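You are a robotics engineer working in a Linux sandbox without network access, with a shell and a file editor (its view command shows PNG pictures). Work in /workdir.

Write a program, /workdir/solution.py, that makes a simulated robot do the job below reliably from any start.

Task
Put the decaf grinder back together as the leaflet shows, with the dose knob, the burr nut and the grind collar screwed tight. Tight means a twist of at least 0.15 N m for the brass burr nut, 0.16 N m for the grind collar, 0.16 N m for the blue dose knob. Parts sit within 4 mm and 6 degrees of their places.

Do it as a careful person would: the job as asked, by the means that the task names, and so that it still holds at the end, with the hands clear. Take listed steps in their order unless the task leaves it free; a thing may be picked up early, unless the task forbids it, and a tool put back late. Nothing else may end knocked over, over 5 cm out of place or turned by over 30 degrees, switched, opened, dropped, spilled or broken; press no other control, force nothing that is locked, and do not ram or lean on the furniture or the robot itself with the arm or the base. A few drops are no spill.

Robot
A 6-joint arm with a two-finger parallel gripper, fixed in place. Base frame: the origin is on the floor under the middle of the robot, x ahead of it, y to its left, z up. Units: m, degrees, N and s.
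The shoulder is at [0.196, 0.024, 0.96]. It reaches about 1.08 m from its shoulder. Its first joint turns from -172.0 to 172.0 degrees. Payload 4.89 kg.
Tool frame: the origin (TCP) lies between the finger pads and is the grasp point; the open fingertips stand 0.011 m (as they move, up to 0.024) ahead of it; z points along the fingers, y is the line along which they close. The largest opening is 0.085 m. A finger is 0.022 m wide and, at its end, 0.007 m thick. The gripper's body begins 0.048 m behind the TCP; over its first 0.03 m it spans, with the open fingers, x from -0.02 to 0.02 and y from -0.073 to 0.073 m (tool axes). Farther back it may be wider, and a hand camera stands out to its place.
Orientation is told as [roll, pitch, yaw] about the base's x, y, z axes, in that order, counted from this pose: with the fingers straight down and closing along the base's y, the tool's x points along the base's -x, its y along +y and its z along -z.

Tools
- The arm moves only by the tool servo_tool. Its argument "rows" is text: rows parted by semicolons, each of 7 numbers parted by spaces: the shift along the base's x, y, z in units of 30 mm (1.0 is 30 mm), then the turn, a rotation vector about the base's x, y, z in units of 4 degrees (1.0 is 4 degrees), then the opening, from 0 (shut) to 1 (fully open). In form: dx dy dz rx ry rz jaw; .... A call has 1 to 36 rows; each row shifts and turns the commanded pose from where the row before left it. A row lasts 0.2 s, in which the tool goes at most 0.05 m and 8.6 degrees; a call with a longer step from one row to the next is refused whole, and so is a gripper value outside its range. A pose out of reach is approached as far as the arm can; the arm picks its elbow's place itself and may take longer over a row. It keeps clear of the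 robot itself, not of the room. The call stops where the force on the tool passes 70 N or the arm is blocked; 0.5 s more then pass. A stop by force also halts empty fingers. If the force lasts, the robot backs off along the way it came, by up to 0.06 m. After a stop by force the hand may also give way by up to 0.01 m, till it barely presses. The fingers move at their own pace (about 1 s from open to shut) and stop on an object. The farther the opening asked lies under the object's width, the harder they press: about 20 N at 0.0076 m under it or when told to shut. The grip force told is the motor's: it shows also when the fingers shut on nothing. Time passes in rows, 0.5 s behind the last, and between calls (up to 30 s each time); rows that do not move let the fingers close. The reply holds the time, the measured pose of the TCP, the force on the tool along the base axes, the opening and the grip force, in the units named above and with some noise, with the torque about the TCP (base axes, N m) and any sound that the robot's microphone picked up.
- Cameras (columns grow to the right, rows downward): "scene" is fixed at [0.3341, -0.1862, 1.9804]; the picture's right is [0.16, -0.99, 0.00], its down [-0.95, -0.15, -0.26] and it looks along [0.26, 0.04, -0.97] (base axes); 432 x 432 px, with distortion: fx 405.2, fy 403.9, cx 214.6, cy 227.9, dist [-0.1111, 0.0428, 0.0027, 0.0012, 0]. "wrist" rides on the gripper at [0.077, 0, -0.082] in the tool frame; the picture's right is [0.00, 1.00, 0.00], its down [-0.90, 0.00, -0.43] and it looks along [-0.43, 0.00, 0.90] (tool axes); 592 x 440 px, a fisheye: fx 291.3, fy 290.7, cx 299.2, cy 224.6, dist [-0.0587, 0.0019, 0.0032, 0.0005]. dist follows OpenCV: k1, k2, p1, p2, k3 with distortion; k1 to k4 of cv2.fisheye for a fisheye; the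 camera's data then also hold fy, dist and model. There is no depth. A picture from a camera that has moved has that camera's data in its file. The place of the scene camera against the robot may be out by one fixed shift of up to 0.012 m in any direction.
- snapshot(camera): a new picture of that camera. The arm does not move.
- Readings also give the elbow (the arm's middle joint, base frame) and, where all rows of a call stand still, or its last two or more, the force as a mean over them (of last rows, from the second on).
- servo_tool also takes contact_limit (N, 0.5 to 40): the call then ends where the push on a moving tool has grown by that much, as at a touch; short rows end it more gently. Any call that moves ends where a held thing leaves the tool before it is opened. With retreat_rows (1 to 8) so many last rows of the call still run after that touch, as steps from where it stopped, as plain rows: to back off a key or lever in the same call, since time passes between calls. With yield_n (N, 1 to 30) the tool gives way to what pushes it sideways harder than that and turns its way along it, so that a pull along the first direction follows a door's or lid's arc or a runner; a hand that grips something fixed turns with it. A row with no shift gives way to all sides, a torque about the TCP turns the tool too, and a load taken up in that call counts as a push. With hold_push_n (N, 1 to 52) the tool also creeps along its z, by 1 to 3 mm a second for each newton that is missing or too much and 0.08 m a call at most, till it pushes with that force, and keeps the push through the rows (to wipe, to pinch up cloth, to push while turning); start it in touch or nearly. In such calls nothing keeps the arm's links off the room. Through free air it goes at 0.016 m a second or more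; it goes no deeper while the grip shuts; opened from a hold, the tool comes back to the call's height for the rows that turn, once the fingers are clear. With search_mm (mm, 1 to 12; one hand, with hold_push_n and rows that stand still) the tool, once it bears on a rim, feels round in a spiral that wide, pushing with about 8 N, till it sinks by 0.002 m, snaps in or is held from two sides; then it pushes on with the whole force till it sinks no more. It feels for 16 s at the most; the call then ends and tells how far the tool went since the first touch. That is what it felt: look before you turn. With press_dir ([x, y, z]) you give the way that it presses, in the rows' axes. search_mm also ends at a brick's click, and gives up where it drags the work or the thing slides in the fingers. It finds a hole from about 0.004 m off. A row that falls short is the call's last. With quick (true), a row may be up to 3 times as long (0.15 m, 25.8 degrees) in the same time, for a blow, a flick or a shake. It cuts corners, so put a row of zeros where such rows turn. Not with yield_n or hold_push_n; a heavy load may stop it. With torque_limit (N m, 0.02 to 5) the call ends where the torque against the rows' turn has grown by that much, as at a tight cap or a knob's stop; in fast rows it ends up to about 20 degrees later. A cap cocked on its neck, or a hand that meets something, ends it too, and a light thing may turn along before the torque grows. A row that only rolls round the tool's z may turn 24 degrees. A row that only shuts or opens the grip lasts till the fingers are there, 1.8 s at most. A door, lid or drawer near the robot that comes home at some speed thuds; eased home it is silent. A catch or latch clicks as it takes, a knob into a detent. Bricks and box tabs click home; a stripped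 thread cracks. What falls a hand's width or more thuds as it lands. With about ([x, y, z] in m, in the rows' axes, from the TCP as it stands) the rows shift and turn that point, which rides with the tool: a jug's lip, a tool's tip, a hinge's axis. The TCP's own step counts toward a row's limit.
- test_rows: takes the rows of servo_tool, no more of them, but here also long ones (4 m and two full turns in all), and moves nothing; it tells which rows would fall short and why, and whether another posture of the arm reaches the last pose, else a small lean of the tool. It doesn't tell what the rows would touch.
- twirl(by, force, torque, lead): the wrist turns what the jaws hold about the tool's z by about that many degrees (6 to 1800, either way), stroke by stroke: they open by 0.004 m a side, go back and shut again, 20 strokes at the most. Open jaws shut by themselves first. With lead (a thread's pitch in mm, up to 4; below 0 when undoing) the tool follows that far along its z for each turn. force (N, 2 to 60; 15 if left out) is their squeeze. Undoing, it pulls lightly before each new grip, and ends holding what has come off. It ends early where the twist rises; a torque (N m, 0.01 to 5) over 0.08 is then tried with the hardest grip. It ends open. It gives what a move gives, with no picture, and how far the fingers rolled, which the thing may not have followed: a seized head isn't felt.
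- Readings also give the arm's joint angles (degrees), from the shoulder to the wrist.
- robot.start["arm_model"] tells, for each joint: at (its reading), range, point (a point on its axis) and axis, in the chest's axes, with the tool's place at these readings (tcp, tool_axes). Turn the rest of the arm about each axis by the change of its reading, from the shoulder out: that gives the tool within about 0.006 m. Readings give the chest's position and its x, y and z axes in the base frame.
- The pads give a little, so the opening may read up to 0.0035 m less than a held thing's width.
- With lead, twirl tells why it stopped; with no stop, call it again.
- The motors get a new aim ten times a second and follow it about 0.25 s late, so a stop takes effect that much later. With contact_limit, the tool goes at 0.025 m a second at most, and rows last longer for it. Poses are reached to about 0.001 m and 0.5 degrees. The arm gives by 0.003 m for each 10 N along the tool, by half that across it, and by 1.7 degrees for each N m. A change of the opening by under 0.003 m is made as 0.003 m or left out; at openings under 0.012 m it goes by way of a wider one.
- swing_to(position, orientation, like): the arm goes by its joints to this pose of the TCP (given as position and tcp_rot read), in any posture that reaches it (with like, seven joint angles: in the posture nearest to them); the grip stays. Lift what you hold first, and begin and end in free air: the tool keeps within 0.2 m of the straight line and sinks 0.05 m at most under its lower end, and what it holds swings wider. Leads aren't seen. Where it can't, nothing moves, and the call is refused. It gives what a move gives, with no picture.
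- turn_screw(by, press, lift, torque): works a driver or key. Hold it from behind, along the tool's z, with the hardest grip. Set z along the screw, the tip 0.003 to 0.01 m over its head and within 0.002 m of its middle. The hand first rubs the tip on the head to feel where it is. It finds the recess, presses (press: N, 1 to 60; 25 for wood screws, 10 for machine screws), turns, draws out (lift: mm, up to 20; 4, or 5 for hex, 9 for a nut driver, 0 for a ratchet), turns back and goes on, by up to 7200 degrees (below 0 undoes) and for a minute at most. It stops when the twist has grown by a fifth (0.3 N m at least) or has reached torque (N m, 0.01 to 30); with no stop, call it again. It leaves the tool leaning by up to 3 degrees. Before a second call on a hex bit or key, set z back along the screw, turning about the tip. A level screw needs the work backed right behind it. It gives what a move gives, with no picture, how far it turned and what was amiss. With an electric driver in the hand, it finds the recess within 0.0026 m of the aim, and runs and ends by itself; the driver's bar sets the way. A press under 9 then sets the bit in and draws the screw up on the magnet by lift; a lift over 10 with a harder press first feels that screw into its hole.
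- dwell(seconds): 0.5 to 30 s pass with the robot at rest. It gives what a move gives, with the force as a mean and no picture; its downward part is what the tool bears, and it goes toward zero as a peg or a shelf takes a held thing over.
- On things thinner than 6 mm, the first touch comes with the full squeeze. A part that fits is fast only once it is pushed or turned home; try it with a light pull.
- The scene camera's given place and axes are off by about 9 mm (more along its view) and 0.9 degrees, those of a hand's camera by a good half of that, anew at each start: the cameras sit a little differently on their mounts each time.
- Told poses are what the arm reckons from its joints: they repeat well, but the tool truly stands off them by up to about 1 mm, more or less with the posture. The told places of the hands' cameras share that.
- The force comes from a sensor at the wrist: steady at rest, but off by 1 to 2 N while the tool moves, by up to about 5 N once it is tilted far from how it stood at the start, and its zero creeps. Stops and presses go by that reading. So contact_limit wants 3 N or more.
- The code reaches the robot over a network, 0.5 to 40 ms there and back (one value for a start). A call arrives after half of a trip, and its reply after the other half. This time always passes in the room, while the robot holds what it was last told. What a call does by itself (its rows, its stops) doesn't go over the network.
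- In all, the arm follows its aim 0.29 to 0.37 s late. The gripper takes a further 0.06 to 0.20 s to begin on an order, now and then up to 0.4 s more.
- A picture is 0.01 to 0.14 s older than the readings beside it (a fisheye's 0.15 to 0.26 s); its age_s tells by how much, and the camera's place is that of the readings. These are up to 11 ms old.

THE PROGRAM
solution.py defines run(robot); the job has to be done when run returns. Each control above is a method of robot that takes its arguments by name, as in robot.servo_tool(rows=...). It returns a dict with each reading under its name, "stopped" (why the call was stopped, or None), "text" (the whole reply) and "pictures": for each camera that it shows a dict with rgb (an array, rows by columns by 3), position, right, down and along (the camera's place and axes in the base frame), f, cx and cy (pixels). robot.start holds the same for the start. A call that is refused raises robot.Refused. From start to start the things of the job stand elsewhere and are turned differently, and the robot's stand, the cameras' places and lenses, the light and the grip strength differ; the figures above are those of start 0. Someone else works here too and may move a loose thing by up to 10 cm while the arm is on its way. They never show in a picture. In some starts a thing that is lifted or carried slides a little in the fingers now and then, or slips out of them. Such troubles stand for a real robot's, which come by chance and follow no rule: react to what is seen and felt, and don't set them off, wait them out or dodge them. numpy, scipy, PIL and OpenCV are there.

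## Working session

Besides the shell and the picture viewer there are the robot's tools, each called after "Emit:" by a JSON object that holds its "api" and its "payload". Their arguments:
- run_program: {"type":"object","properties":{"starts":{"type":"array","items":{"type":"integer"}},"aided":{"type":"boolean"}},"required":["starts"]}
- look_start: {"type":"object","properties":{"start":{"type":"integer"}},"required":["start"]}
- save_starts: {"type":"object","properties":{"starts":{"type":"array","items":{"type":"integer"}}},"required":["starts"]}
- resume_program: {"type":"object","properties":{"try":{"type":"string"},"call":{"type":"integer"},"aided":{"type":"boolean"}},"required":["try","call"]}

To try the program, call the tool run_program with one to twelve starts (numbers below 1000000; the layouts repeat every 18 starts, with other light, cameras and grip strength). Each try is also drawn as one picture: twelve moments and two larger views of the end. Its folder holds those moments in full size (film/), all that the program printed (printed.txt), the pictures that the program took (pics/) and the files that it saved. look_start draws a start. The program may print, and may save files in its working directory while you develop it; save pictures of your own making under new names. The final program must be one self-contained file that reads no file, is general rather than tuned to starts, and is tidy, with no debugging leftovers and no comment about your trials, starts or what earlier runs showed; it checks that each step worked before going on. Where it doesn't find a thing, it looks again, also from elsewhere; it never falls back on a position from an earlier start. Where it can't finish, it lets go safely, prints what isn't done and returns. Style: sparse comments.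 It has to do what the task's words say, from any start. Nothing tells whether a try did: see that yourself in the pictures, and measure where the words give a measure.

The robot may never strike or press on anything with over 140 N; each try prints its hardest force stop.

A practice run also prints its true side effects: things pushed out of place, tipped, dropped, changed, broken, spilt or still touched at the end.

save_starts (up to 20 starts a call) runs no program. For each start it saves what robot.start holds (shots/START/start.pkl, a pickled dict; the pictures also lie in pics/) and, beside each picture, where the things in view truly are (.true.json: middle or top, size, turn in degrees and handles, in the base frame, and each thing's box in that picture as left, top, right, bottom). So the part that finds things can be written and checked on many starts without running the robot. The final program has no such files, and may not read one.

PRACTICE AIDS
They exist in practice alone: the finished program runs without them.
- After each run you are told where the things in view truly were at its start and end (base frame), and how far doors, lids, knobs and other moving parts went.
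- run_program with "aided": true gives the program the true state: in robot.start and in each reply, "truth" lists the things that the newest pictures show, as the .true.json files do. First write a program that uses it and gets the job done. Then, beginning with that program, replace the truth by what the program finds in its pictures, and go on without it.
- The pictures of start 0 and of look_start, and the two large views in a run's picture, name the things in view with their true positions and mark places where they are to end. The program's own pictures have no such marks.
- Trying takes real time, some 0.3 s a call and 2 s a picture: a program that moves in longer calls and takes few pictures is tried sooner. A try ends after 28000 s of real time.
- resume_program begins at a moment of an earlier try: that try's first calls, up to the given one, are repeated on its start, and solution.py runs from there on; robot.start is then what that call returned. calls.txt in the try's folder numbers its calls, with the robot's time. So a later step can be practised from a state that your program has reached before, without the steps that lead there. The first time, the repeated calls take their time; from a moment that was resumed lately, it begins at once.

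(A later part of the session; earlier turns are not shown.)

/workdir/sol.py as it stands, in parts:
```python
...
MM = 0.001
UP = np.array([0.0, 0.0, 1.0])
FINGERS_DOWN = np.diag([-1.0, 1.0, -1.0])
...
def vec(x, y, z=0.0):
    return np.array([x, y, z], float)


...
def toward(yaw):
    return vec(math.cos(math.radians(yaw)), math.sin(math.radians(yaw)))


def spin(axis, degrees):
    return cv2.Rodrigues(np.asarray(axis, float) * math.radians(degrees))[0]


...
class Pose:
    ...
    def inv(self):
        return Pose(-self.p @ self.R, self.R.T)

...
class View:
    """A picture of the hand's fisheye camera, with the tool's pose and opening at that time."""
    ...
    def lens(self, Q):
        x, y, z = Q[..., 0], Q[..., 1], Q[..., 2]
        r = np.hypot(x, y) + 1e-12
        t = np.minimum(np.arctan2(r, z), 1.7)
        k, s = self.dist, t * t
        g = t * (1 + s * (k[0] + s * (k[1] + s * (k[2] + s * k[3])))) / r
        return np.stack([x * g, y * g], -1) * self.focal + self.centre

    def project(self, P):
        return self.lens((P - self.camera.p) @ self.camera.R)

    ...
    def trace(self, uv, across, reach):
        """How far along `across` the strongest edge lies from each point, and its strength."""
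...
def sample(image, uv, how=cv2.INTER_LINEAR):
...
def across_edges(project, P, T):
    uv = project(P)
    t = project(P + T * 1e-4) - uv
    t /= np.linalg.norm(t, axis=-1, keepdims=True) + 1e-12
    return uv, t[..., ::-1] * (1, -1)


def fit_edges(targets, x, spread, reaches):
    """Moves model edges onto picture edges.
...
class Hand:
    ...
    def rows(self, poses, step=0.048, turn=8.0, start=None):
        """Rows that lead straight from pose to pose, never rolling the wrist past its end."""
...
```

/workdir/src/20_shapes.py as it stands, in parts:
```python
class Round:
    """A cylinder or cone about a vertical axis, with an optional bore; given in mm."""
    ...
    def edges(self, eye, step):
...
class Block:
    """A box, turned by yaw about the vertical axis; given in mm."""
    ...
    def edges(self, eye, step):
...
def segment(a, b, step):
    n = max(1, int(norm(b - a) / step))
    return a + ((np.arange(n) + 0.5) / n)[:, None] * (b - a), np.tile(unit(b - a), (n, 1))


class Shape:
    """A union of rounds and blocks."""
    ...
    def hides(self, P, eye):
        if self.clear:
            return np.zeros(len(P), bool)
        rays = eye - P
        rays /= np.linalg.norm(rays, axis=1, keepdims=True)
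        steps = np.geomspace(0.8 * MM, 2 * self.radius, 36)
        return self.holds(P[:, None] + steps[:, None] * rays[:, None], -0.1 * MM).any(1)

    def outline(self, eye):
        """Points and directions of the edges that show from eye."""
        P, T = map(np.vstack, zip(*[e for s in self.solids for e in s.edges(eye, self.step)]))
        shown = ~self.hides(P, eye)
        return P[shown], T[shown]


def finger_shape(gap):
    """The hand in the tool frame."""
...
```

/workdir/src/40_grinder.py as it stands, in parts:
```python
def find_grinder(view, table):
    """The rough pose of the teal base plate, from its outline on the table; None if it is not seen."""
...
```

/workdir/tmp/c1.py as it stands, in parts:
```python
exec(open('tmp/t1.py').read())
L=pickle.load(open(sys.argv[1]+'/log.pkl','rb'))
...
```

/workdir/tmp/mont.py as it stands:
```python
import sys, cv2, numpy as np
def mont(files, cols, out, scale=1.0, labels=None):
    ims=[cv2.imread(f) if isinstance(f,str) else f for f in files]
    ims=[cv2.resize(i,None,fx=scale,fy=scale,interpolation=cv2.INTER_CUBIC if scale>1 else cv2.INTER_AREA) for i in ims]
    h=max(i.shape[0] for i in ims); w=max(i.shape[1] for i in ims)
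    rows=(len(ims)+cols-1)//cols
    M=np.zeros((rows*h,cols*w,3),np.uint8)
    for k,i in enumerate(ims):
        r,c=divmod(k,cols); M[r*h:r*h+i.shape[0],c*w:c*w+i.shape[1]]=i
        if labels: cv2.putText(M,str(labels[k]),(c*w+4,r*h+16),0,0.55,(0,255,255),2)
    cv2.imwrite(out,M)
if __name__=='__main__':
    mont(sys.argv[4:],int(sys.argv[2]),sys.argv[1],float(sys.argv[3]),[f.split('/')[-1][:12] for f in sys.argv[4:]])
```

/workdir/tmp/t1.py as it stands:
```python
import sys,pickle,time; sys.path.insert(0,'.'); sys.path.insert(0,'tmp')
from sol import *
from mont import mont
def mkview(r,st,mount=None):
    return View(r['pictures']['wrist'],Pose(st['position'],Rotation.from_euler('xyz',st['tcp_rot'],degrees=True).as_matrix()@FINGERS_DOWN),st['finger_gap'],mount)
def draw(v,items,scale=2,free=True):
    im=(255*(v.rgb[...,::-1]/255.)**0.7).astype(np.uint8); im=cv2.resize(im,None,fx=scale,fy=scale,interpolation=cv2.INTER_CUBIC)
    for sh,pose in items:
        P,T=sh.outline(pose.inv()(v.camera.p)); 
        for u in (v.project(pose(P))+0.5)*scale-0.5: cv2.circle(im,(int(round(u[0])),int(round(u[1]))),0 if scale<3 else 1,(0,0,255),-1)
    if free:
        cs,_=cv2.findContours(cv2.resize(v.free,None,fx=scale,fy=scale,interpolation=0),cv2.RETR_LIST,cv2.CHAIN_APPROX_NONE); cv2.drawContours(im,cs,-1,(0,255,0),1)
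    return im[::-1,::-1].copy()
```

```bash
cd /workdir; cat > tmp/data.py <<'E'
exec(open('tmp/t1.py').read())
import os, re, json
def _cam(p):
    u,_,vt=np.linalg.svd(np.array([p[k] for k in ('right','down','along')],float).T); return Pose(p['position'],u@vt)
_s=pickle.load(open('shots/0/start.pkl','rb'))
CAM_IN_TOOL=Pose(_s['position'],FINGERS_DOWN).inv()*_cam(_s['pictures']['wrist'])
def load(run,mount=None):
    L=pickle.load(open(f'runs/{run}/log.pkl','rb')); V=[]
    for r in L:
        if 'state' in r: v=mkview(r,r['state'],mount)
        else: v=View(r['pictures']['wrist'],_cam(r['pictures']['wrist'])*CAM_IN_TOOL.inv(),0.0851,mount)
        v.tag=r.get('tag'); v.truth={t['name']:t for t in (r.get('truth') or [])} if isinstance(r.get('truth'),list) else r.get('truth'); v.rec=r; V.append(v)
    return V
def remount(V,m):
    for v in V: v.camera=v.told*m; v.cache={}
def mvec(m): return np.round(m.p*1000,2),np.round(np.degrees(cv2.Rodrigues(m.R)[0].ravel()),3)
def fit_dims(build,dims,free,groups,reaches=(3,2,1.5,1.5),verbose=True,extra=None):
    """groups: list of (view, place(x)->pose in camera frame, use_mask); extra: (x0, spread)"""
    d=dict(dims); x,spread=(np.array(extra[0],float),np.array(extra[1],float)) if extra else (np.zeros(0),np.zeros(0)); x0=x.copy()
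    for reach in reaches:
        S=build(d); rows=[];res=[];W=[]; nf=len(free); tot=0
        Ss=[]
        for k in free: Ss.append([build({**d,k:d[k]+e}) for e in (0.003,-0.003)])
        def pts(S,eye): return map(np.vstack,zip(*[e for s in S.solids for e in s.edges(eye,S.step)]))
        for v,place,msk in groups:
            pose=place(x); eye=pose.inv().p; P,T=pts(S,eye); ok=~S.hides(P,eye)
            uv,ac=across_edges(lambda Q:v.lens(pose(Q)),P,T)
            ok&=(uv>4).all(1)&(uv<(588,436)).all(1)
            if msk: ok&=sample(v.free,uv,cv2.INTER_NEAREST)>0
            if not ok.any(): continue
            sh,st=v.trace(uv[ok],ac[ok],reach); good=st>0.015; idx=np.flatnonzero(ok)[good]; tot+=ok.sum()
            J=np.zeros((len(idx),nf+len(x)))
            for j in range(nf):
                for S2,e in zip(Ss[j],(0.003,-0.003)):
                    P2,_=pts(S2,eye)
                    if len(P2)==len(P): J[:,j]=((v.lens(pose(P2[idx]))-uv[idx])*ac[idx]).sum(1)/e; break
            for j in range(len(x)):
                y=x.copy(); y[j]+=spread[j]*0.01
                J[:,nf+j]=((v.lens(place(y)(P[idx]))-uv[idx])*ac[idx]).sum(1)/0.01
            rows.append(J); res.append(-sh[good]); W.append(np.minimum(st[good]/0.04,1))
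        J=np.vstack(rows); r=np.concatenate(res); W=np.concatenate(W); step=np.zeros(J.shape[1])
        prior=np.r_[np.ones(nf)*0.5,np.ones(len(x))]; off=np.r_[[d[k]-dims[k] for k in free],(x-x0)/spread]
        for width in np.geomspace(reach/2,0.4,6):
            w=W/(1+((r+J@step)/width)**2); H=J.T@(J*w[:,None])+np.diag(prior)
            step=-np.linalg.solve(H,J.T@(w*r)+prior*off)
        for j,k in enumerate(free): d[k]+=step[j]
        x=x+step[nf:]*spread
    sd=np.sqrt(np.diag(np.linalg.inv(H)))
    if verbose: print('share %.2f med %.2f'%((abs(r+J@step)<0.8).sum()/tot,np.median(abs(r+J@step))),' '.join(f'{k}={d[k]:.2f}({sd[j]:.2f})' for j,k in enumerate(free)))
    return d,x
E
cat > tmp/g1.py <<'E'
exec(open('tmp/data.py').read())
D=dict(px0=-170,px1=140,py=72,pz=18,pz0=5,tr=55,tz=168,fz=171,rz=188,ro=53,ri=35,sr=3.6,sz=208,bz0=147,bz=173,br=9,bh=4,by=-68,lz0=84,lz=95,lr=47,dz=108,do=43,di=40,dx=-120,spr=3.6,spz=148,pr=2.5,pzz=212,pR=44,cx=-70,cy=14.5,cz0=125,cz1=150,ry=48,rw=1.5,rx=-70,rh=21,df=95)
def build(d):
    g=type('o',(),d)
    return Shape(Block((g.px0,g.px1),(-g.py,g.py),(g.pz0,g.pz)),Block((55,128),(-40,40),(17,45)),Block((-80,-50),(-22,22),(72,92)),
    Block((g.cx,-52),(-g.cy,g.cy),(g.cz0,g.cz1)),Round(17,g.tz,g.tr),Round(160,g.fz,40),Round(165,g.rz,g.ro,bore=g.ri),Round(165,g.sz,g.sr),
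    Round(g.bz0,g.bz,g.br,bore=g.bh,at=(0,g.by)),Round(g.lz0,g.lz,g.lr,at=(g.dx,0)),Round(90,g.dz,g.do,bore=g.di,at=(g.dx,0)),Round(90,g.spz,g.spr,at=(g.dx,0)),
    *[Round(186,g.pzz,g.pr,at=toward(a)[:2]*g.pR) for a in (0,120,240)],
    *[Block((-170,g.rx),(s*g.ry-g.rw,s*g.ry+g.rw),(17,g.rh)) for s in (-1,1)],Block((g.rx-2*g.rw,g.rx),(-g.ry,g.ry),(17,g.rh)),step=4)
runs=['004_start0','007_start1','007_start6','007_start15']
groups=[];x0=[];sp=[];VV=[]
for n,run in enumerate(runs):
    V=load(run)
    if n==0: g=Pose((0.72,-0.1,0.74)); U=V[:15]
    else: g=find_grinder(V[0],0.74); U=[v for v in V if v.tag=='cal']+[V[8],V[9]]
    def mount(x): return Pose(x[3:6],cv2.Rodrigues(x[6:9])[0])
    def pose(x,g=g): return Pose(g.p+vec(*x[:2]),spin(UP,x[2])@g.R)
    spread=[8*MM,8*MM,3]+[5*MM]*3+[0.01]*3
    x,share=fit_edges([(v,lambda q,v=v:(v.told*mount(q)).inv()*pose(q),build(D).outline,v.free) for v in U],np.zeros(9),spread,(12,10,8,6,4,3,2,1.5,1.5))
    print(run,pose(x).p.round(4),round(pose(x).yaw,2),*mvec(mount(x)),share)
    groups+=[(v,lambda q,v=v,n=n,pose=pose:(v.told*mount(q[9*n:9*n+9])).inv()*pose(q[9*n:9*n+9]),True) for v in U]; x0+=list(x); sp+=spread; VV.append((pose,U))
d,x=fit_dims(build,D,[k for k in D if k not in('df','pz0')],groups,extra=(x0,sp))
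out={}
for n,run in enumerate(runs):
    q=x[9*n:9*n+9]; print(run,VV[n][0](q).p.round(4),round(VV[n][0](q).yaw,2),*mvec(mount(q))); out[run]=(VV[n][0](q),mount(q))
pickle.dump((d,out),open('tmp/gcal.pkl','wb'))
U=VV[0][1]; remount(U,out[runs[0]][1])
mont([draw(U[i],[(build(d),out[runs[0]][0])],3)[250:1250,400:1400] for i in (5,9,12,13)],2,'tmp/a.png',1)
E
time python3 tmp/g1.py
```

```text
004_start0 [ 0.7205 -0.0996  0.74  ] 0.03 [ 1.26 -7.19 -1.57] [-1.049 -0.183 -0.308] 0.5644324080343037
007_start1 [ 0.509  -0.5098  0.74  ] -45.21 [-1.32  0.98  6.7 ] [-0.107  0.463 -0.257] 0.5438210487715438
007_start6 [ 0.6705 -0.0494  0.74  ] 0.11 [-2.16 -0.24 11.38] [-0.679  0.834  0.253] 0.4864020580668872
007_start15 [ 0.6198 -0.0009  0.74  ] -0.08 [-1.29 -5.9  10.3 ] [-0.912  0.055  0.314] 0.5792269646455395
share 0.68 med 0.46 px0=-171.01(0.07) px1=143.98(0.09) py=74.16(0.03) pz=14.56(0.14) tr=55.91(0.03) tz=167.68(0.11) fz=171.00(1.41) rz=187.32(0.10) ro=53.38(0.03) ri=35.14(0.03) sr=3.38(0.04) sz=206.64(0.14) bz0=146.25(0.24) bz=171.63(0.13) br=9.04(0.05) bh=3.61(0.07) by=-69.02(0.06) lz0=84.58(0.15) lz=95.18(0.12) lr=47.11(0.03) dz=108.31(0.09) do=42.15(0.03) di=40.22(0.04) dx=-119.88(0.03) spr=3.76(0.04) spz=146.74(0.18) pr=1.94(0.03) pzz=210.39(0.11) pR=44.01(0.04) cx=-69.59(0.07) cy=13.47(0.07) cz0=128.14(0.19) cz1=150.75(0.15) ry=48.02(0.03) rw=2.14(0.03) rx=-70.03(0.08) rh=19.26(0.14)
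004_start0 [ 0.7202 -0.0997  0.74  ] 0.01 [ 1.49 -6.63 -2.91] [-0.731 -0.272 -0.304]
007_start1 [ 0.5091 -0.5096  0.74  ] -45.08 [-1.45  0.87  7.05] [-0.02   0.519 -0.297]
007_start6 [ 0.6702 -0.0493  0.74  ] -0.03 [-0.6   0.29 12.08] [-0.388  0.48   0.204]
007_start15 [ 6.196e-01 -4.000e-04  7.400e-01] -0.07 [ 0.55 -5.25 11.15] [-0.617 -0.356  0.302]
real	0m55.398s
user	0m55.689s
sys	0m0.528s
```

View /workdir/tmp/a.png

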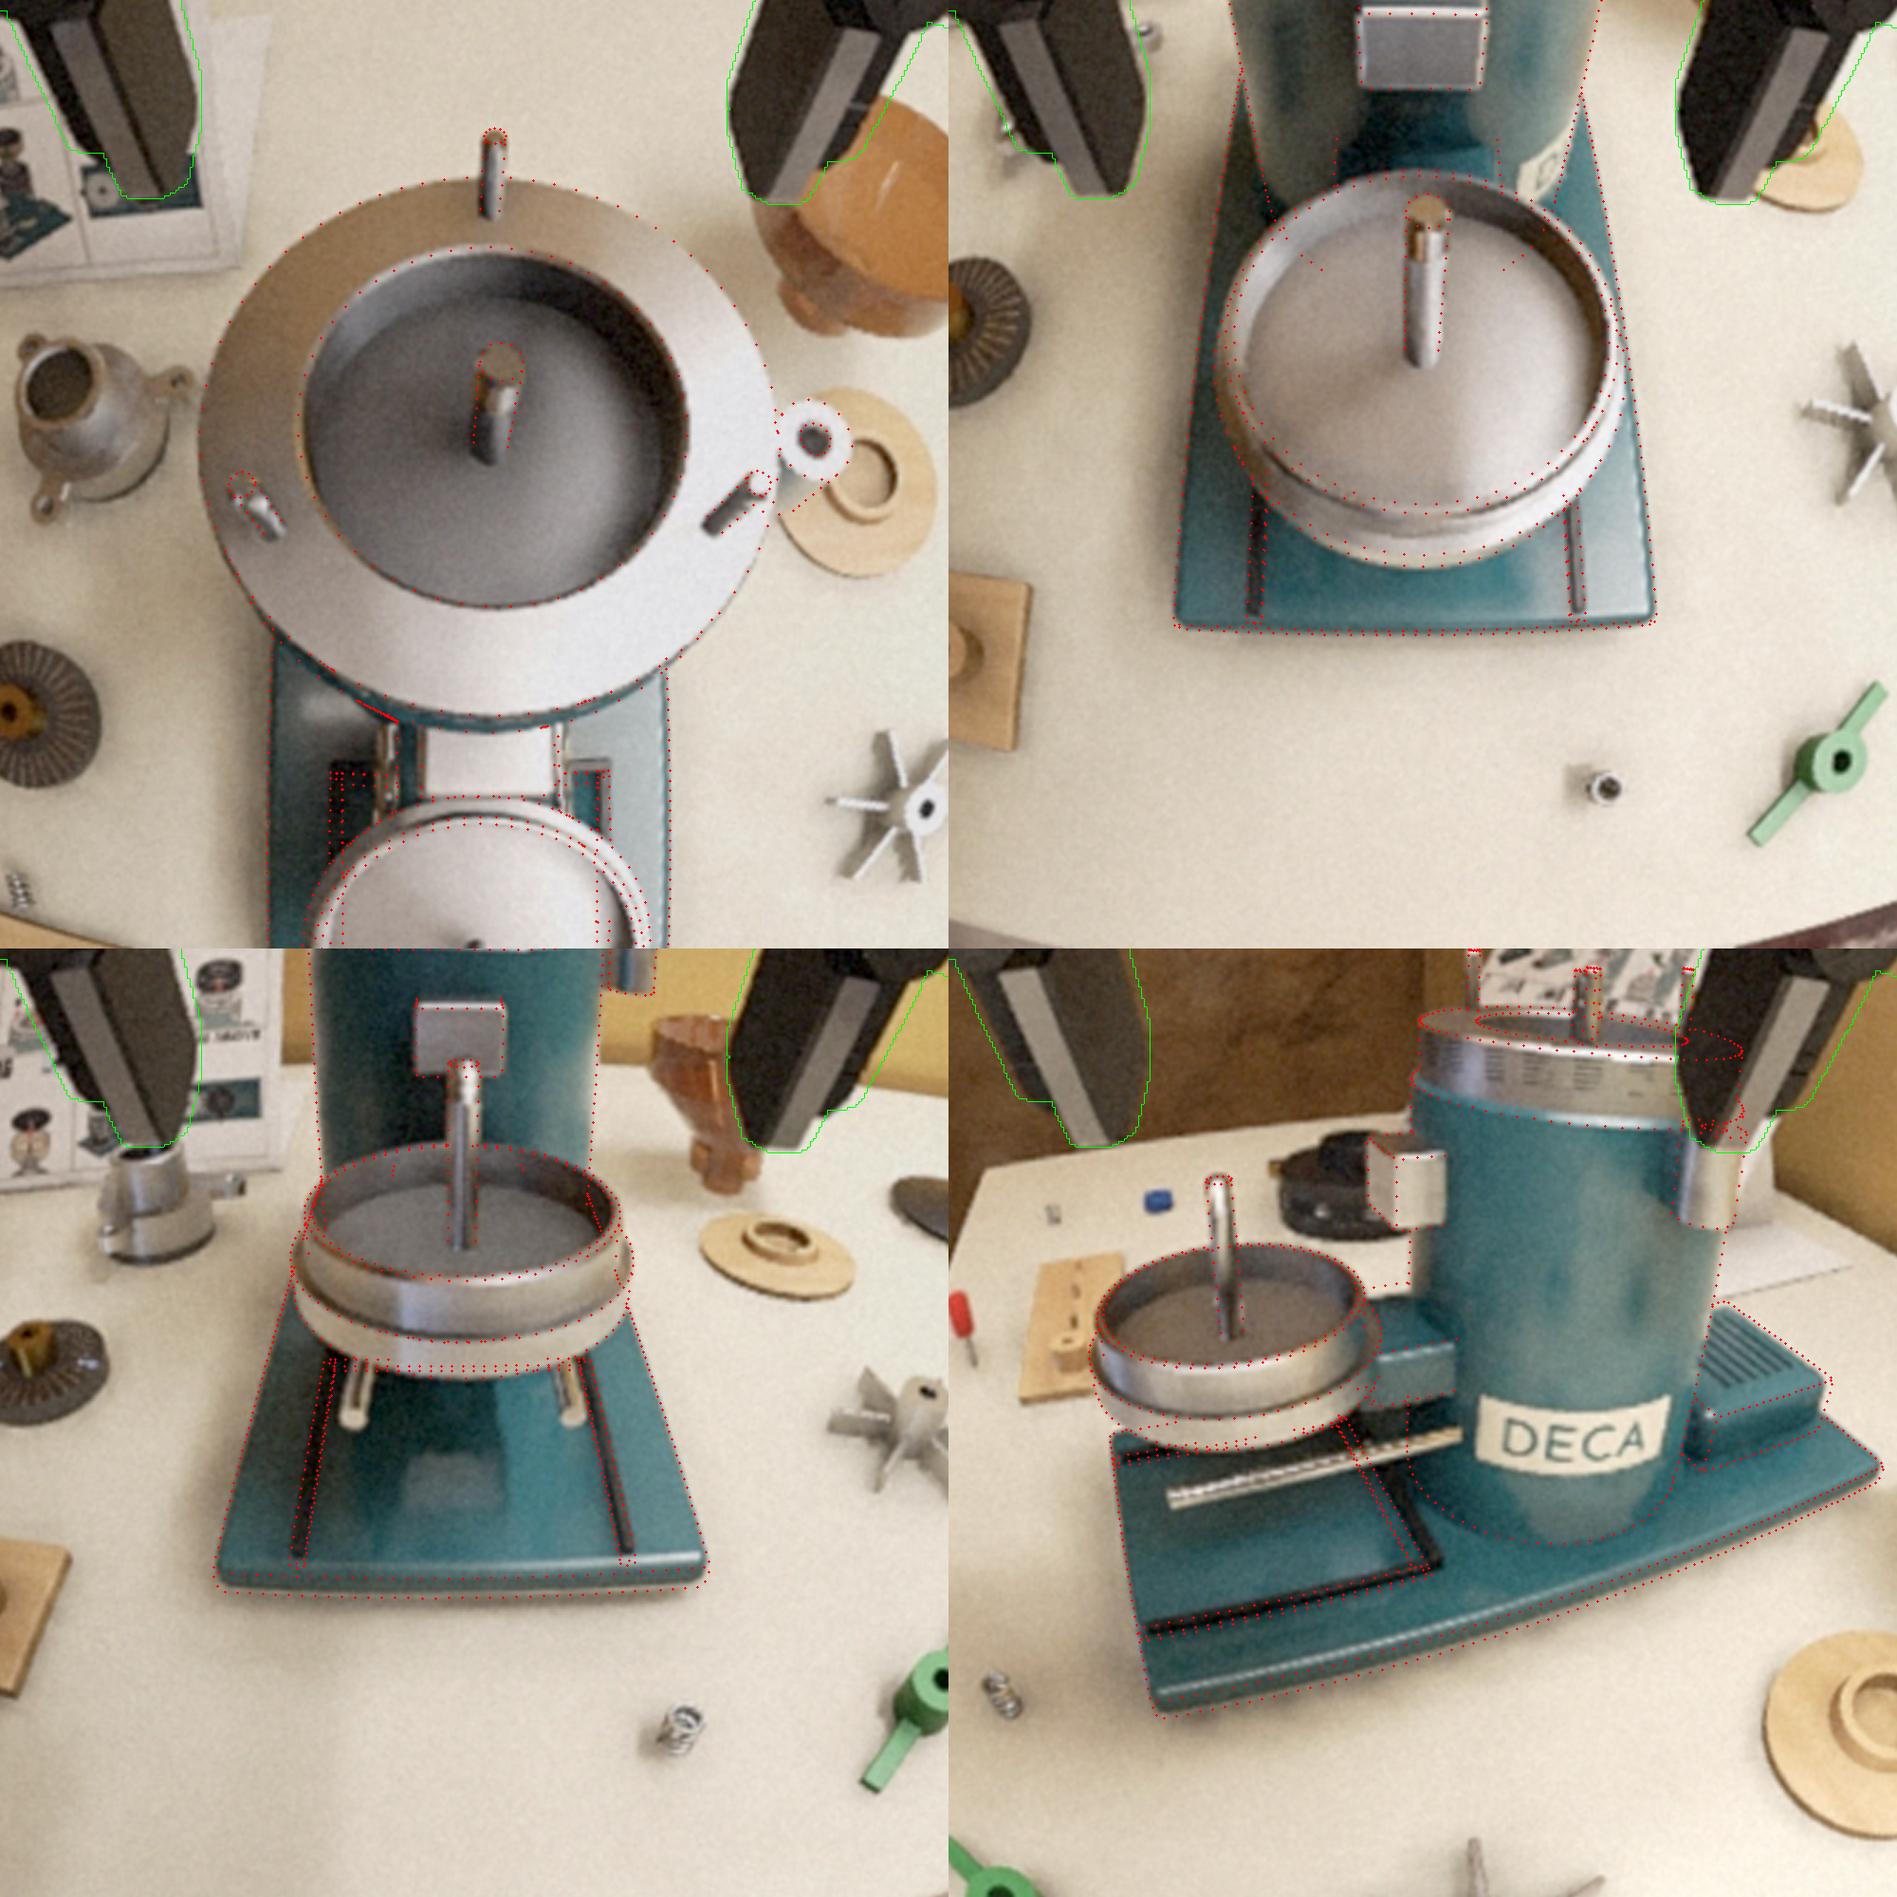

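```bash
cd /workdir; cat > tmp/f1.py <<'E'
exec(open('tmp/data.py').read())
d,out=pickle.load(open('tmp/gcal.pkl','rb'))
ims=[]
for run,i in (('004_start0',23),('007_start6',10),('007_start1',10),('007_start15',10)):
    v=load(run,out[run][1])[i]
    im=(255*(v.rgb[...,::-1]/255.)**0.5).astype(np.uint8); s=4; im=cv2.resize(im,None,fx=s,fy=s,interpolation=cv2.INTER_CUBIC)
    sh=finger_shape(v.gap); P,T=sh.outline(v.tool.inv()(v.camera.p))
    for u in (v.project(v.tool(P))+0.5)*s-0.5: cv2.circle(im,(int(round(u[0])),int(round(u[1]))),1,(0,0,255),-1)
    im=im[::-1,::-1]; ims.append(np.hstack([im[:750,250:850],im[:750,1500:2100]]))
mont(ims,2,'tmp/a.png',0.8)
E
python3 tmp/f1.py
```

```text
(no output)
```

View /workdir/tmp/a.png

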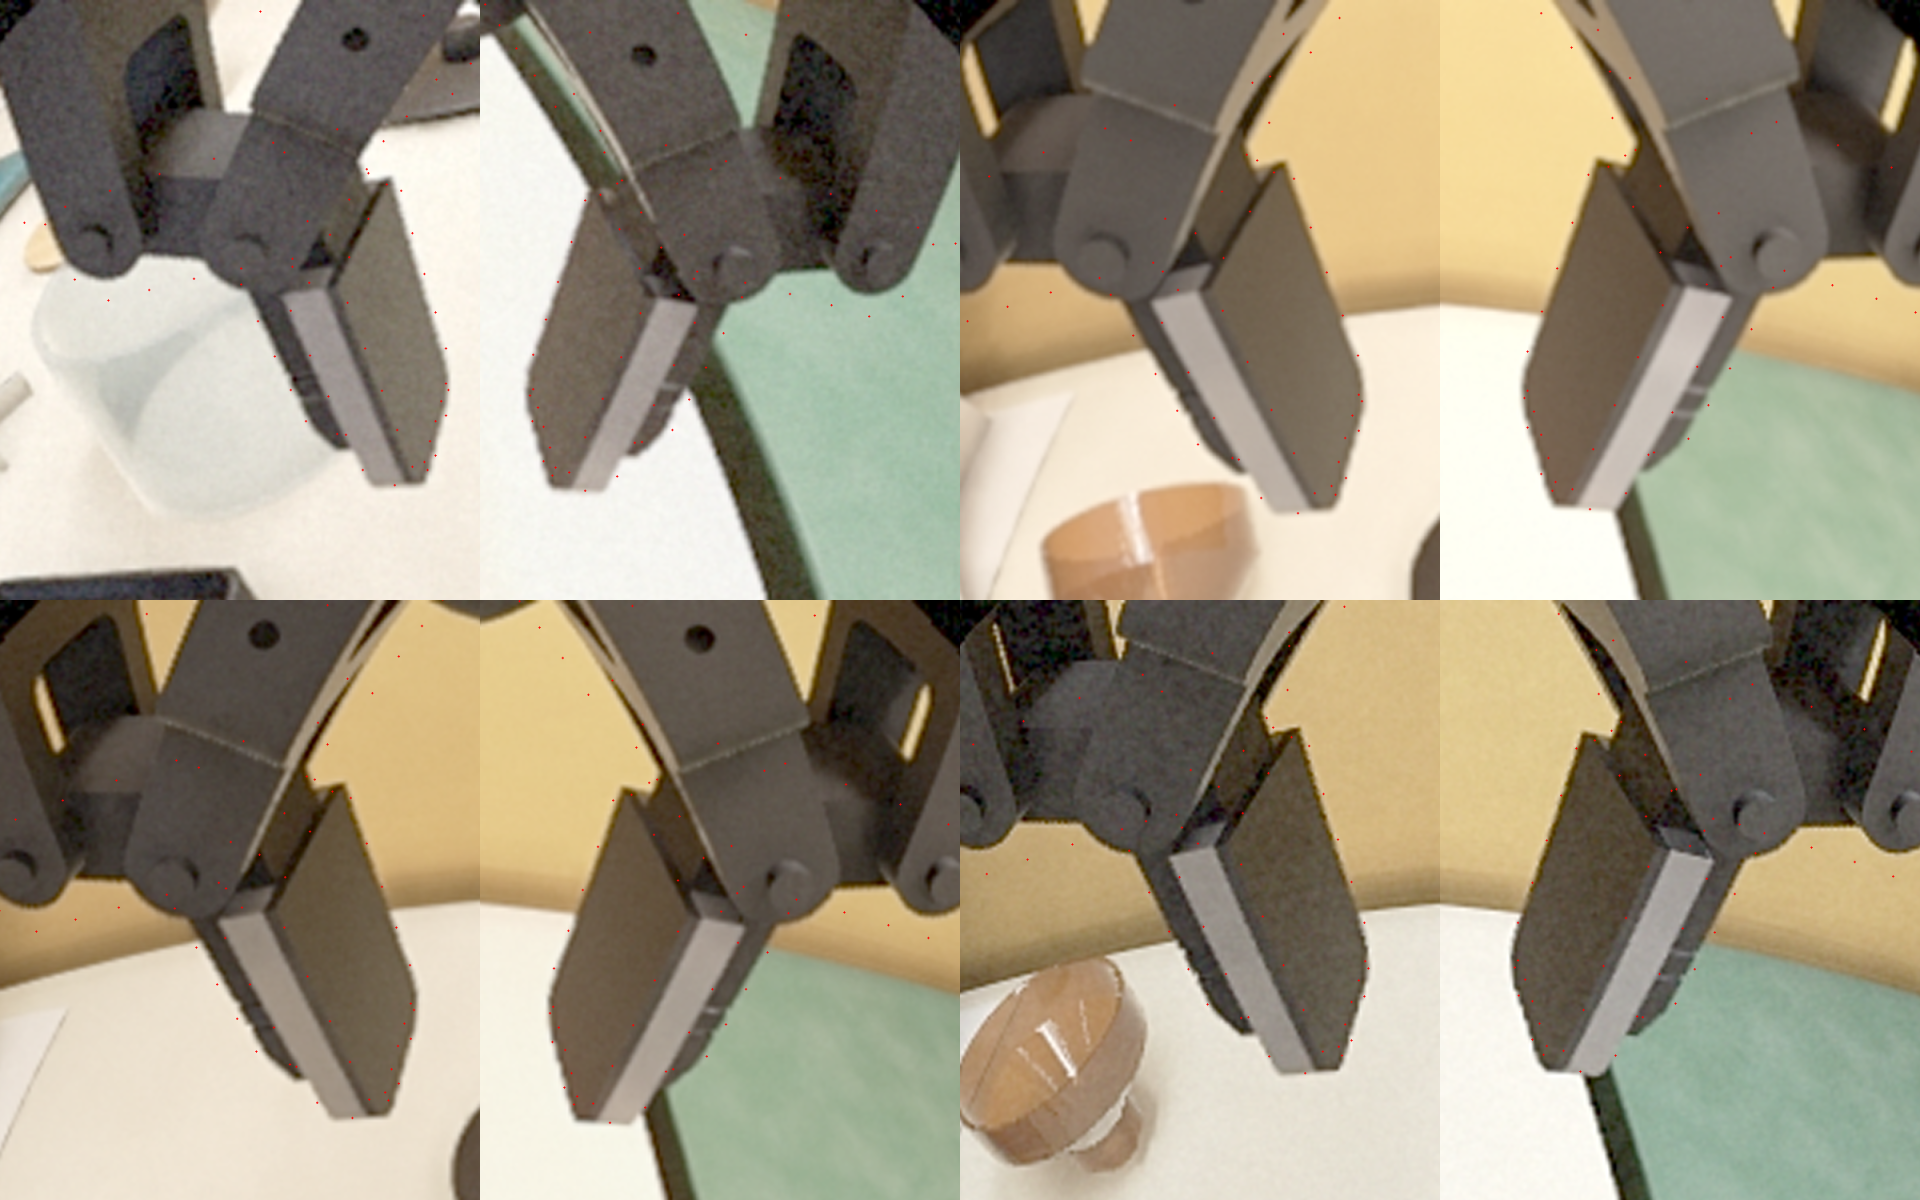

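```bash
cd /workdir; cat > tmp/f2.py <<'E'
exec(open('tmp/data.py').read())
d,out=pickle.load(open('tmp/gcal.pkl','rb'))
class Seg:
    def __init__(s,a,b): s.a,s.b=np.array(a)*MM,np.array(b)*MM
    def edges(s,eye,step): return [segment(s.a,s.b,step)]
class Lines:
    step=1.5*MM
    def __init__(s,*l): s.solids=l
    def hides(s,P,eye): return np.zeros(len(P),bool)
def build(d):
    g=type('o',(),d); L=[]; t=11.1;h=42.55
    for s in (-1,1):
        L+=[Seg((-11,s*(h+g.a),t-34),(-11,s*(h+g.a),t-5)),Seg((-7,s*(h+g.b),t),(7,s*(h+g.b),t)),Seg((10,s*(h+1),t+g.c),(10,s*(h+6),t+g.c)),Seg((11,s*(h+g.e),t-34),(11,s*(h+g.e),t-3))]
    return Lines(*L)
for run in out:
    V=load(run,out[run][1]); V=V[:15]
    print(run,set(v.gap for v in V)); fit_dims(build,dict(a=0,b=0,c=-1,e=7),'abce',[(v,lambda x,v=v:v.camera.inv()*v.tool,False) for v in V])
    for v in V[1:5]: fit_dims(build,dict(a=0,b=0,c=-1,e=7),'abce',[(v,lambda x,v=v:v.camera.inv()*v.tool,False)])
E
python3 tmp/f2.py; cat tmp/ba.py | head -60
```

```text
004_start0 {0.0851}
share 0.67 med 0.73 a=0.39(0.04) b=-0.04(0.05) c=-1.63(0.10) e=6.74(0.03)
share 0.78 med 0.54 a=0.38(0.13) b=0.10(0.19) c=-1.34(0.30) e=7.00(0.14)
share 0.61 med 0.56 a=0.17(0.11) b=-0.44(0.19) c=-1.31(0.38) e=7.24(0.11)
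share 0.67 med 0.51 a=0.54(0.13) b=0.25(0.20) c=-1.69(0.30) e=6.70(0.12)
share 0.59 med 0.40 a=-0.00(0.11) b=0.42(0.19) c=-1.87(0.34) e=6.76(0.12)
007_start1 {0.0852}
share 0.71 med 0.51 a=0.26(0.03) b=0.00(0.05) c=-1.70(0.10) e=6.81(0.03)
share 0.98 med 0.25 a=0.17(0.08) b=-0.10(0.14) c=-1.43(0.31) e=6.82(0.09)
share 0.54 med 0.56 a=-0.01(0.10) b=-0.18(0.20) c=-1.69(0.27) e=6.62(0.13)
share 0.95 med 0.25 a=0.30(0.08) b=0.01(0.12) c=-1.71(0.29) e=6.81(0.08)
share 0.51 med 0.20 a=-0.12(0.10) b=-0.09(0.17) c=-1.32(0.54) e=7.31(0.11)
007_start6 {0.0853}
share 0.92 med 0.26 a=0.32(0.03) b=0.34(0.04) c=-2.40(0.09) e=6.82(0.03)
share 0.94 med 0.26 a=0.06(0.08) b=0.36(0.17) c=-2.39(0.28) e=6.78(0.09)
share 0.78 med 0.57 a=0.35(0.11) b=0.40(0.18) c=-2.42(0.27) e=6.66(0.11)
share 0.94 med 0.23 a=0.41(0.08) b=0.37(0.12) c=-2.32(0.27) e=6.87(0.09)
share 0.91 med 0.31 a=0.38(0.09) b=0.42(0.13) c=-2.49(0.31) e=6.77(0.09)
007_start15 {0.0853}
share 0.83 med 0.25 a=0.27(0.03) b=0.06(0.04) c=-1.84(0.09) e=6.84(0.03)
share 0.97 med 0.49 a=0.26(0.10) b=0.11(0.16) c=-1.97(0.28) e=6.69(0.10)
share 0.66 med 0.50 a=0.07(0.11) b=0.21(0.16) c=-2.01(0.31) e=6.59(0.10)
share 0.57 med 0.57 a=0.59(0.10) b=0.20(0.20) c=-1.79(0.31) e=6.80(0.12)
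share 0.98 med 0.24 a=0.28(0.08) b=-0.02(0.13) c=-1.43(0.34) e=6.84(0.08)
import sys; sys.path.insert(0,'.')
from lib0 import *
from scipy.optimize import least_squares
from scipy.sparse import lil_matrix
L=pickle.load(open('runs/004_start0/log.pkl','rb'))
cams=[Cam(r['pictures']['wrist']) for r in L]
sift=cv2.SIFT_create(contrastThreshold=0.015)
# finger mask
med=np.median(np.array([c.rgb.max(2) for c in cams]),0); mx=np.percentile(np.array([c.rgb.max(2) for c in cams]),85,axis=0)
mask=cv2.erode((mx>150).astype(np.uint8),np.ones((9,9)))
F=[]
for c in cams:
    g=cv2.cvtColor(c.rgb,cv2.COLOR_RGB2GRAY)
    g=(255*(g/255.)**0.7).astype(np.uint8)
    k,d=sift.detectAndCompute(g,mask)
    F.append((np.array([p.pt for p in k])-0.25,d,np.array([p.size for p in k])))
bf=cv2.BFMatcher()
M=[]
for i in range(len(cams)):
    for j in range(i):
        if np.linalg.norm(cams[i].pos-cams[j].pos)>0.35 or np.linalg.norm(cams[i].pos-cams[j].pos)<0.04: continue
        m=[a for a,b in bf.knnMatch(F[i][1],F[j][1],k=2) if a.distance<0.7*b.distance and F[i][2][a.queryIdx]<8]
        for a in m: M.append((i,j,*F[i][0][a.queryIdx],*F[j][0][a.trainIdx]))
M=np.array(M); print(len(M))
I=M[:,0].astype(int);J=M[:,1].astype(int)
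P=np.array([c.pos for c in cams]);R=np.array([c.R for c in cams])
import copy
def res(x):
    c=copy.copy(cams[0]); c.R=np.eye(3); c.f=c.f*(1+x[6]); c.c=c.c+x[7:9]
    dR=Rot.from_rotvec(x[3:6]).as_matrix()
    Rk=R@dR; Pk=P+R@x[:3]
    a=np.einsum('nij,nj->ni',Rk[I],c.rays(M[:,2:4])); b=np.einsum('nij,nj->ni',Rk[J],c.rays(M[:,4:6]))
    t=Pk[J]-Pk[I]; t/=np.linalg.norm(t,axis=1,keepdims=True)
    na=np.cross(t,a); nb=np.cross(t,b)
    return 291*np.sum(na*b,1)/np.sqrt(np.sum(na**2,1)+np.sum(nb**2,1)+1e-9)
for n in (6,9):
    f=lambda y:res(np.r_[y,np.zeros(9-n)])
    s=least_squares(f,np.zeros(n),loss='cauchy',f_scale=3,x_scale=np.r_[[.001]*3,[.003]*3,.003,1,1][:n])
    s=least_squares(f,s.x,loss='cauchy',f_scale=0.5,x_scale=np.r_[[.001]*3,[.003]*3,.003,1,1][:n])
    r=f(s.x); print(np.round(s.x[:3]*1000,2),np.round(np.degrees(s.x[3:6]),3),s.x[6:],np.median(abs(r)),np.median(abs(f(s.x*0))),(abs(r)<1).mean())
    if n==6: np.save('tmp/cal0.npy',s.x)
```

```bash
cd /workdir; cat > tmp/f3.py <<'E'
exec(open('tmp/f2.py').read().split('for run in out')[0])
S=build(dict(a=0.3,b=0.05,c=-1.8,e=6.8))
def outline(eye): return tuple(map(np.vstack,zip(*[e for s in S.solids for e in s.edges(eye,S.step)])))
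print({k:v for k,v in load('007_start6')[0].rec['pictures']['wrist'].items() if k!='rgb'})
for run in ('004_start0','007_start6','007_start15'):
    V=load(run,out[run][1]); V=V[:15]
    for v in V:
        o=[]
        for side in (0,1):
            def ol(eye):
                P,T=outline(eye); k=(P[:,1]>0)==side; return P[k],T[k]
            x,sh=fit_edges([(v,lambda q:(v.told*out[run][1]).inv()*(v.told*CAM_IN_TOOL.inv())*Pose(vec(0,*q)),ol,None)],(0,0),(2*MM,2*MM),(3,2,1.5))
            o+=[*(x*1000).round(2),round(sh,2)]
        e=v.tool.inv()*v.told*CAM_IN_TOOL.inv()
        print(run,np.array(o),mvec(e),v.rec['pictures']['wrist'].get('age_s'))
E
python3 tmp/f3.py
```

```text
{'position': array([ 0.5438, -0.1194,  1.2811]), 'right': array([8.0e-04, 1.0e+00, 1.6e-03]), 'down': array([ 0.9029, -0.0014,  0.4298]), 'along': array([ 0.4298,  0.0011, -0.9029]), 'f': 291.3, 'cx': 299.2, 'cy': 224.6, 'fy': 290.7, 'dist': array([-0.0587,  0.0019,  0.0032,  0.0005]), 'model': 'fisheye', 'age_s': 0.226}
004_start0 [0.2  0.26 0.96 0.47 0.29 1.  ] (array([-0.,  0., -0.]), array([0., 0., 0.])) 0.196
004_start0 [0.15 0.17 0.98 0.43 0.38 1.  ] (array([ 0., -0.,  0.]), array([0., 0., 0.])) 0.217
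004_start0 [0.25 0.71 0.88 0.45 0.64 0.92] (array([ 0.,  0., -0.]), array([0., 0., 0.])) 0.205
004_start0 [0.21 0.09 0.94 0.47 0.18 0.96] (array([ 0.,  0., -0.]), array([0., 0., 0.])) 0.197
004_start0 [0.23 0.21 0.94 0.49 0.01 0.94] (array([-0., -0.,  0.]), array([0., 0., 0.])) 0.208
004_start0 [0.19 0.03 0.96 0.51 0.52 0.9 ] (array([ 0.,  0., -0.]), array([0., 0., 0.])) 0.203
004_start0 [0.2  0.55 0.88 0.44 0.12 0.96] (array([-0.,  0., -0.]), array([0., 0., 0.])) 0.196
004_start0 [ 0.23 -0.03  0.92  0.42  0.17  0.96] (array([ 0.,  0., -0.]), array([0., 0., 0.])) 0.223
004_start0 [ 0.21  0.34  0.96  0.47 -0.    0.92] (array([-0., -0.,  0.]), array([0., 0., 0.])) 0.213
004_start0 [ 0.2  -0.12  1.    0.46  0.19  1.  ] (array([-0.,  0., -0.]), array([0., 0., 0.])) 0.204
004_start0 [0.2  0.93 0.98 0.44 0.26 0.98] (array([ 0.,  0., -0.]), array([0., 0., 0.])) 0.2
004_start0 [0.26 0.01 0.92 0.45 0.05 0.96] (array([ 0.,  0., -0.]), array([0., 0., 0.])) 0.206
004_start0 [0.21 0.23 0.96 0.47 0.66 0.94] (array([ 0.,  0., -0.]), array([0., 0., 0.])) 0.192
004_start0 [0.18 0.18 0.98 0.42 0.9  0.94] (array([ 0., -0., -0.]), array([0., 0., 0.])) 0.208
004_start0 [ 0.27 -0.01  0.96  0.45  0.82  0.9 ] (array([-0.,  0., -0.]), array([0., 0., 0.])) 0.199
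007_start6 [ 0.23 -0.5   0.96  0.28 -0.42  0.98] (array([-0.05, -0.27, -0.15]), array([-0.052,  0.038,  0.033])) 0.226
007_start6 [ 0.24 -0.43  0.92  0.22 -0.56  0.88] (array([-0.11, -0.07, -0.12]), array([ 0.005, -0.113,  0.069])) 0.247
007_start6 [ 0.23 -0.49  1.    0.29 -0.37  1.  ] (array([ 0.02,  0.02, -0.28]), array([-0.057, -0.01 ,  0.017])) 0.245
007_start6 [ 0.26 -0.55  0.94  0.32 -0.54  0.92] (array([ 0.12, -0.17, -0.07]), array([0.027, 0.098, 0.046])) 0.232
007_start6 [ 0.24 -0.64  0.92  0.29 -0.51  1.  ] (array([ 0.03, -0.36, -0.13]), array([-0.012,  0.067,  0.099])) 0.22
007_start6 [ 0.32 -0.41  0.94  0.31 -0.49  0.96] (array([-0.03, -0.38,  0.06]), array([-0.049,  0.092,  0.066])) 0.217
007_start6 [ 0.2  -0.44  0.92  0.3  -0.46  0.98] (array([ 0.  , -0.36,  0.09]), array([-0.084,  0.017,  0.109])) 0.238
007_start6 [ 0.22 -0.51  0.94  0.25 -0.45  1.  ] (array([-0.07, -0.28, -0.16]), array([ 0.001, -0.021,  0.043])) 0.235
007_start6 [ 0.24 -0.52  0.96  0.29 -0.5   0.98] (array([-0.2 , -0.16, -0.19]), array([-0.054,  0.037,  0.041])) 0.233
007_start6 [ 0.23 -0.53  0.96  0.26 -0.43  0.98] (array([ 0.09, -0.23,  0.09]), array([-0.026,  0.019,  0.11 ])) 0.22
007_start6 [ 0.24 -0.5   1.    0.25 -0.5   1.  ] (array([ 0.3 , -0.24,  0.08]), array([-0.054,  0.057,  0.045])) 0.217
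007_start6 [ 0.27 -0.52  0.96  0.25 -0.47  0.96] (array([ 0.21, -0.37, -0.2 ]), array([-0.067,  0.052,  0.077])) 0.238
007_start6 [ 0.23 -0.43  0.96  0.36  0.55  0.84] (array([-0.09, -0.46, -0.3 ]), array([-0.026,  0.003,  0.098])) 0.235
007_start15 [-0.07  0.43  1.   -0.05 -0.01  1.  ] (array([-0.2 , -0.03, -0.21]), array([ 0.059, -0.031,  0.036])) 0.178
007_start15 [-0.03  0.4   0.98  0.04  0.04  0.98] (array([-0.18, -0.25, -0.29]), array([ 0.069,  0.013, -0.045])) 0.189
007_start15 [-0.11  0.31  1.   -0.02 -0.01  0.98] (array([-0.19, -0.2 , -0.38]), array([ 0.017, -0.033,  0.034])) 0.2
007_start15 [-0.08  0.32  0.88 -0.02 -0.02  1.  ] (array([ 0.06,  0.34, -0.14]), array([-0.014, -0.031, -0.028])) 0.198
007_start15 [-0.07  0.39  1.   -0.04 -0.04  0.98] (array([ 0.  , -0.05,  0.03]), array([ 0.01 , -0.02 , -0.002])) 0.186
007_start15 [-0.03  0.4   1.   -0.02 -0.17  0.98] (array([ 0.13,  0.1 , -0.26]), array([ 0.   , -0.049,  0.028])) 0.198
007_start15 [-0.09  0.28  1.   -0.03 -0.05  1.  ] (array([ 0.  ,  0.01, -0.19]), array([ 0.058,  0.036, -0.042])) 0.198
007_start15 [-0.12  0.38  0.98 -0.07 -0.03  0.9 ] (array([-0.04, -0.05, -0.05]), array([ 0.051, -0.01 ,  0.001])) 0.198
007_start15 [-0.08  0.53  0.98 -0.06  0.02  1.  ] (array([ 0.15, -0.15, -0.16]), array([ 0.008, -0.022, -0.03 ])) 0.188
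007_start15 [-0.09  0.34  1.   -0.07 -0.04  1.  ] (array([-0.02, -0.39, -0.01]), array([0.051, 0.044, 0.036])) 0.178
007_start15 [-0.08  0.35  1.   -0.05 -0.06  1.  ] (array([ 0.31,  0.26, -0.38]), array([ 0.01 , -0.033, -0.058])) 0.178
007_start15 [-0.06  0.38  0.94 -0.   -0.03  1.  ] (array([-0.15, -0.16, -0.47]), array([0.05 , 0.047, 0.02 ])) 0.201
007_start15 [-0.04  0.35  0.94 -0.04  0.06  0.96] (array([-0.05, -0.05, -0.13]), array([0.063, 0.03 , 0.048])) 0.191
```

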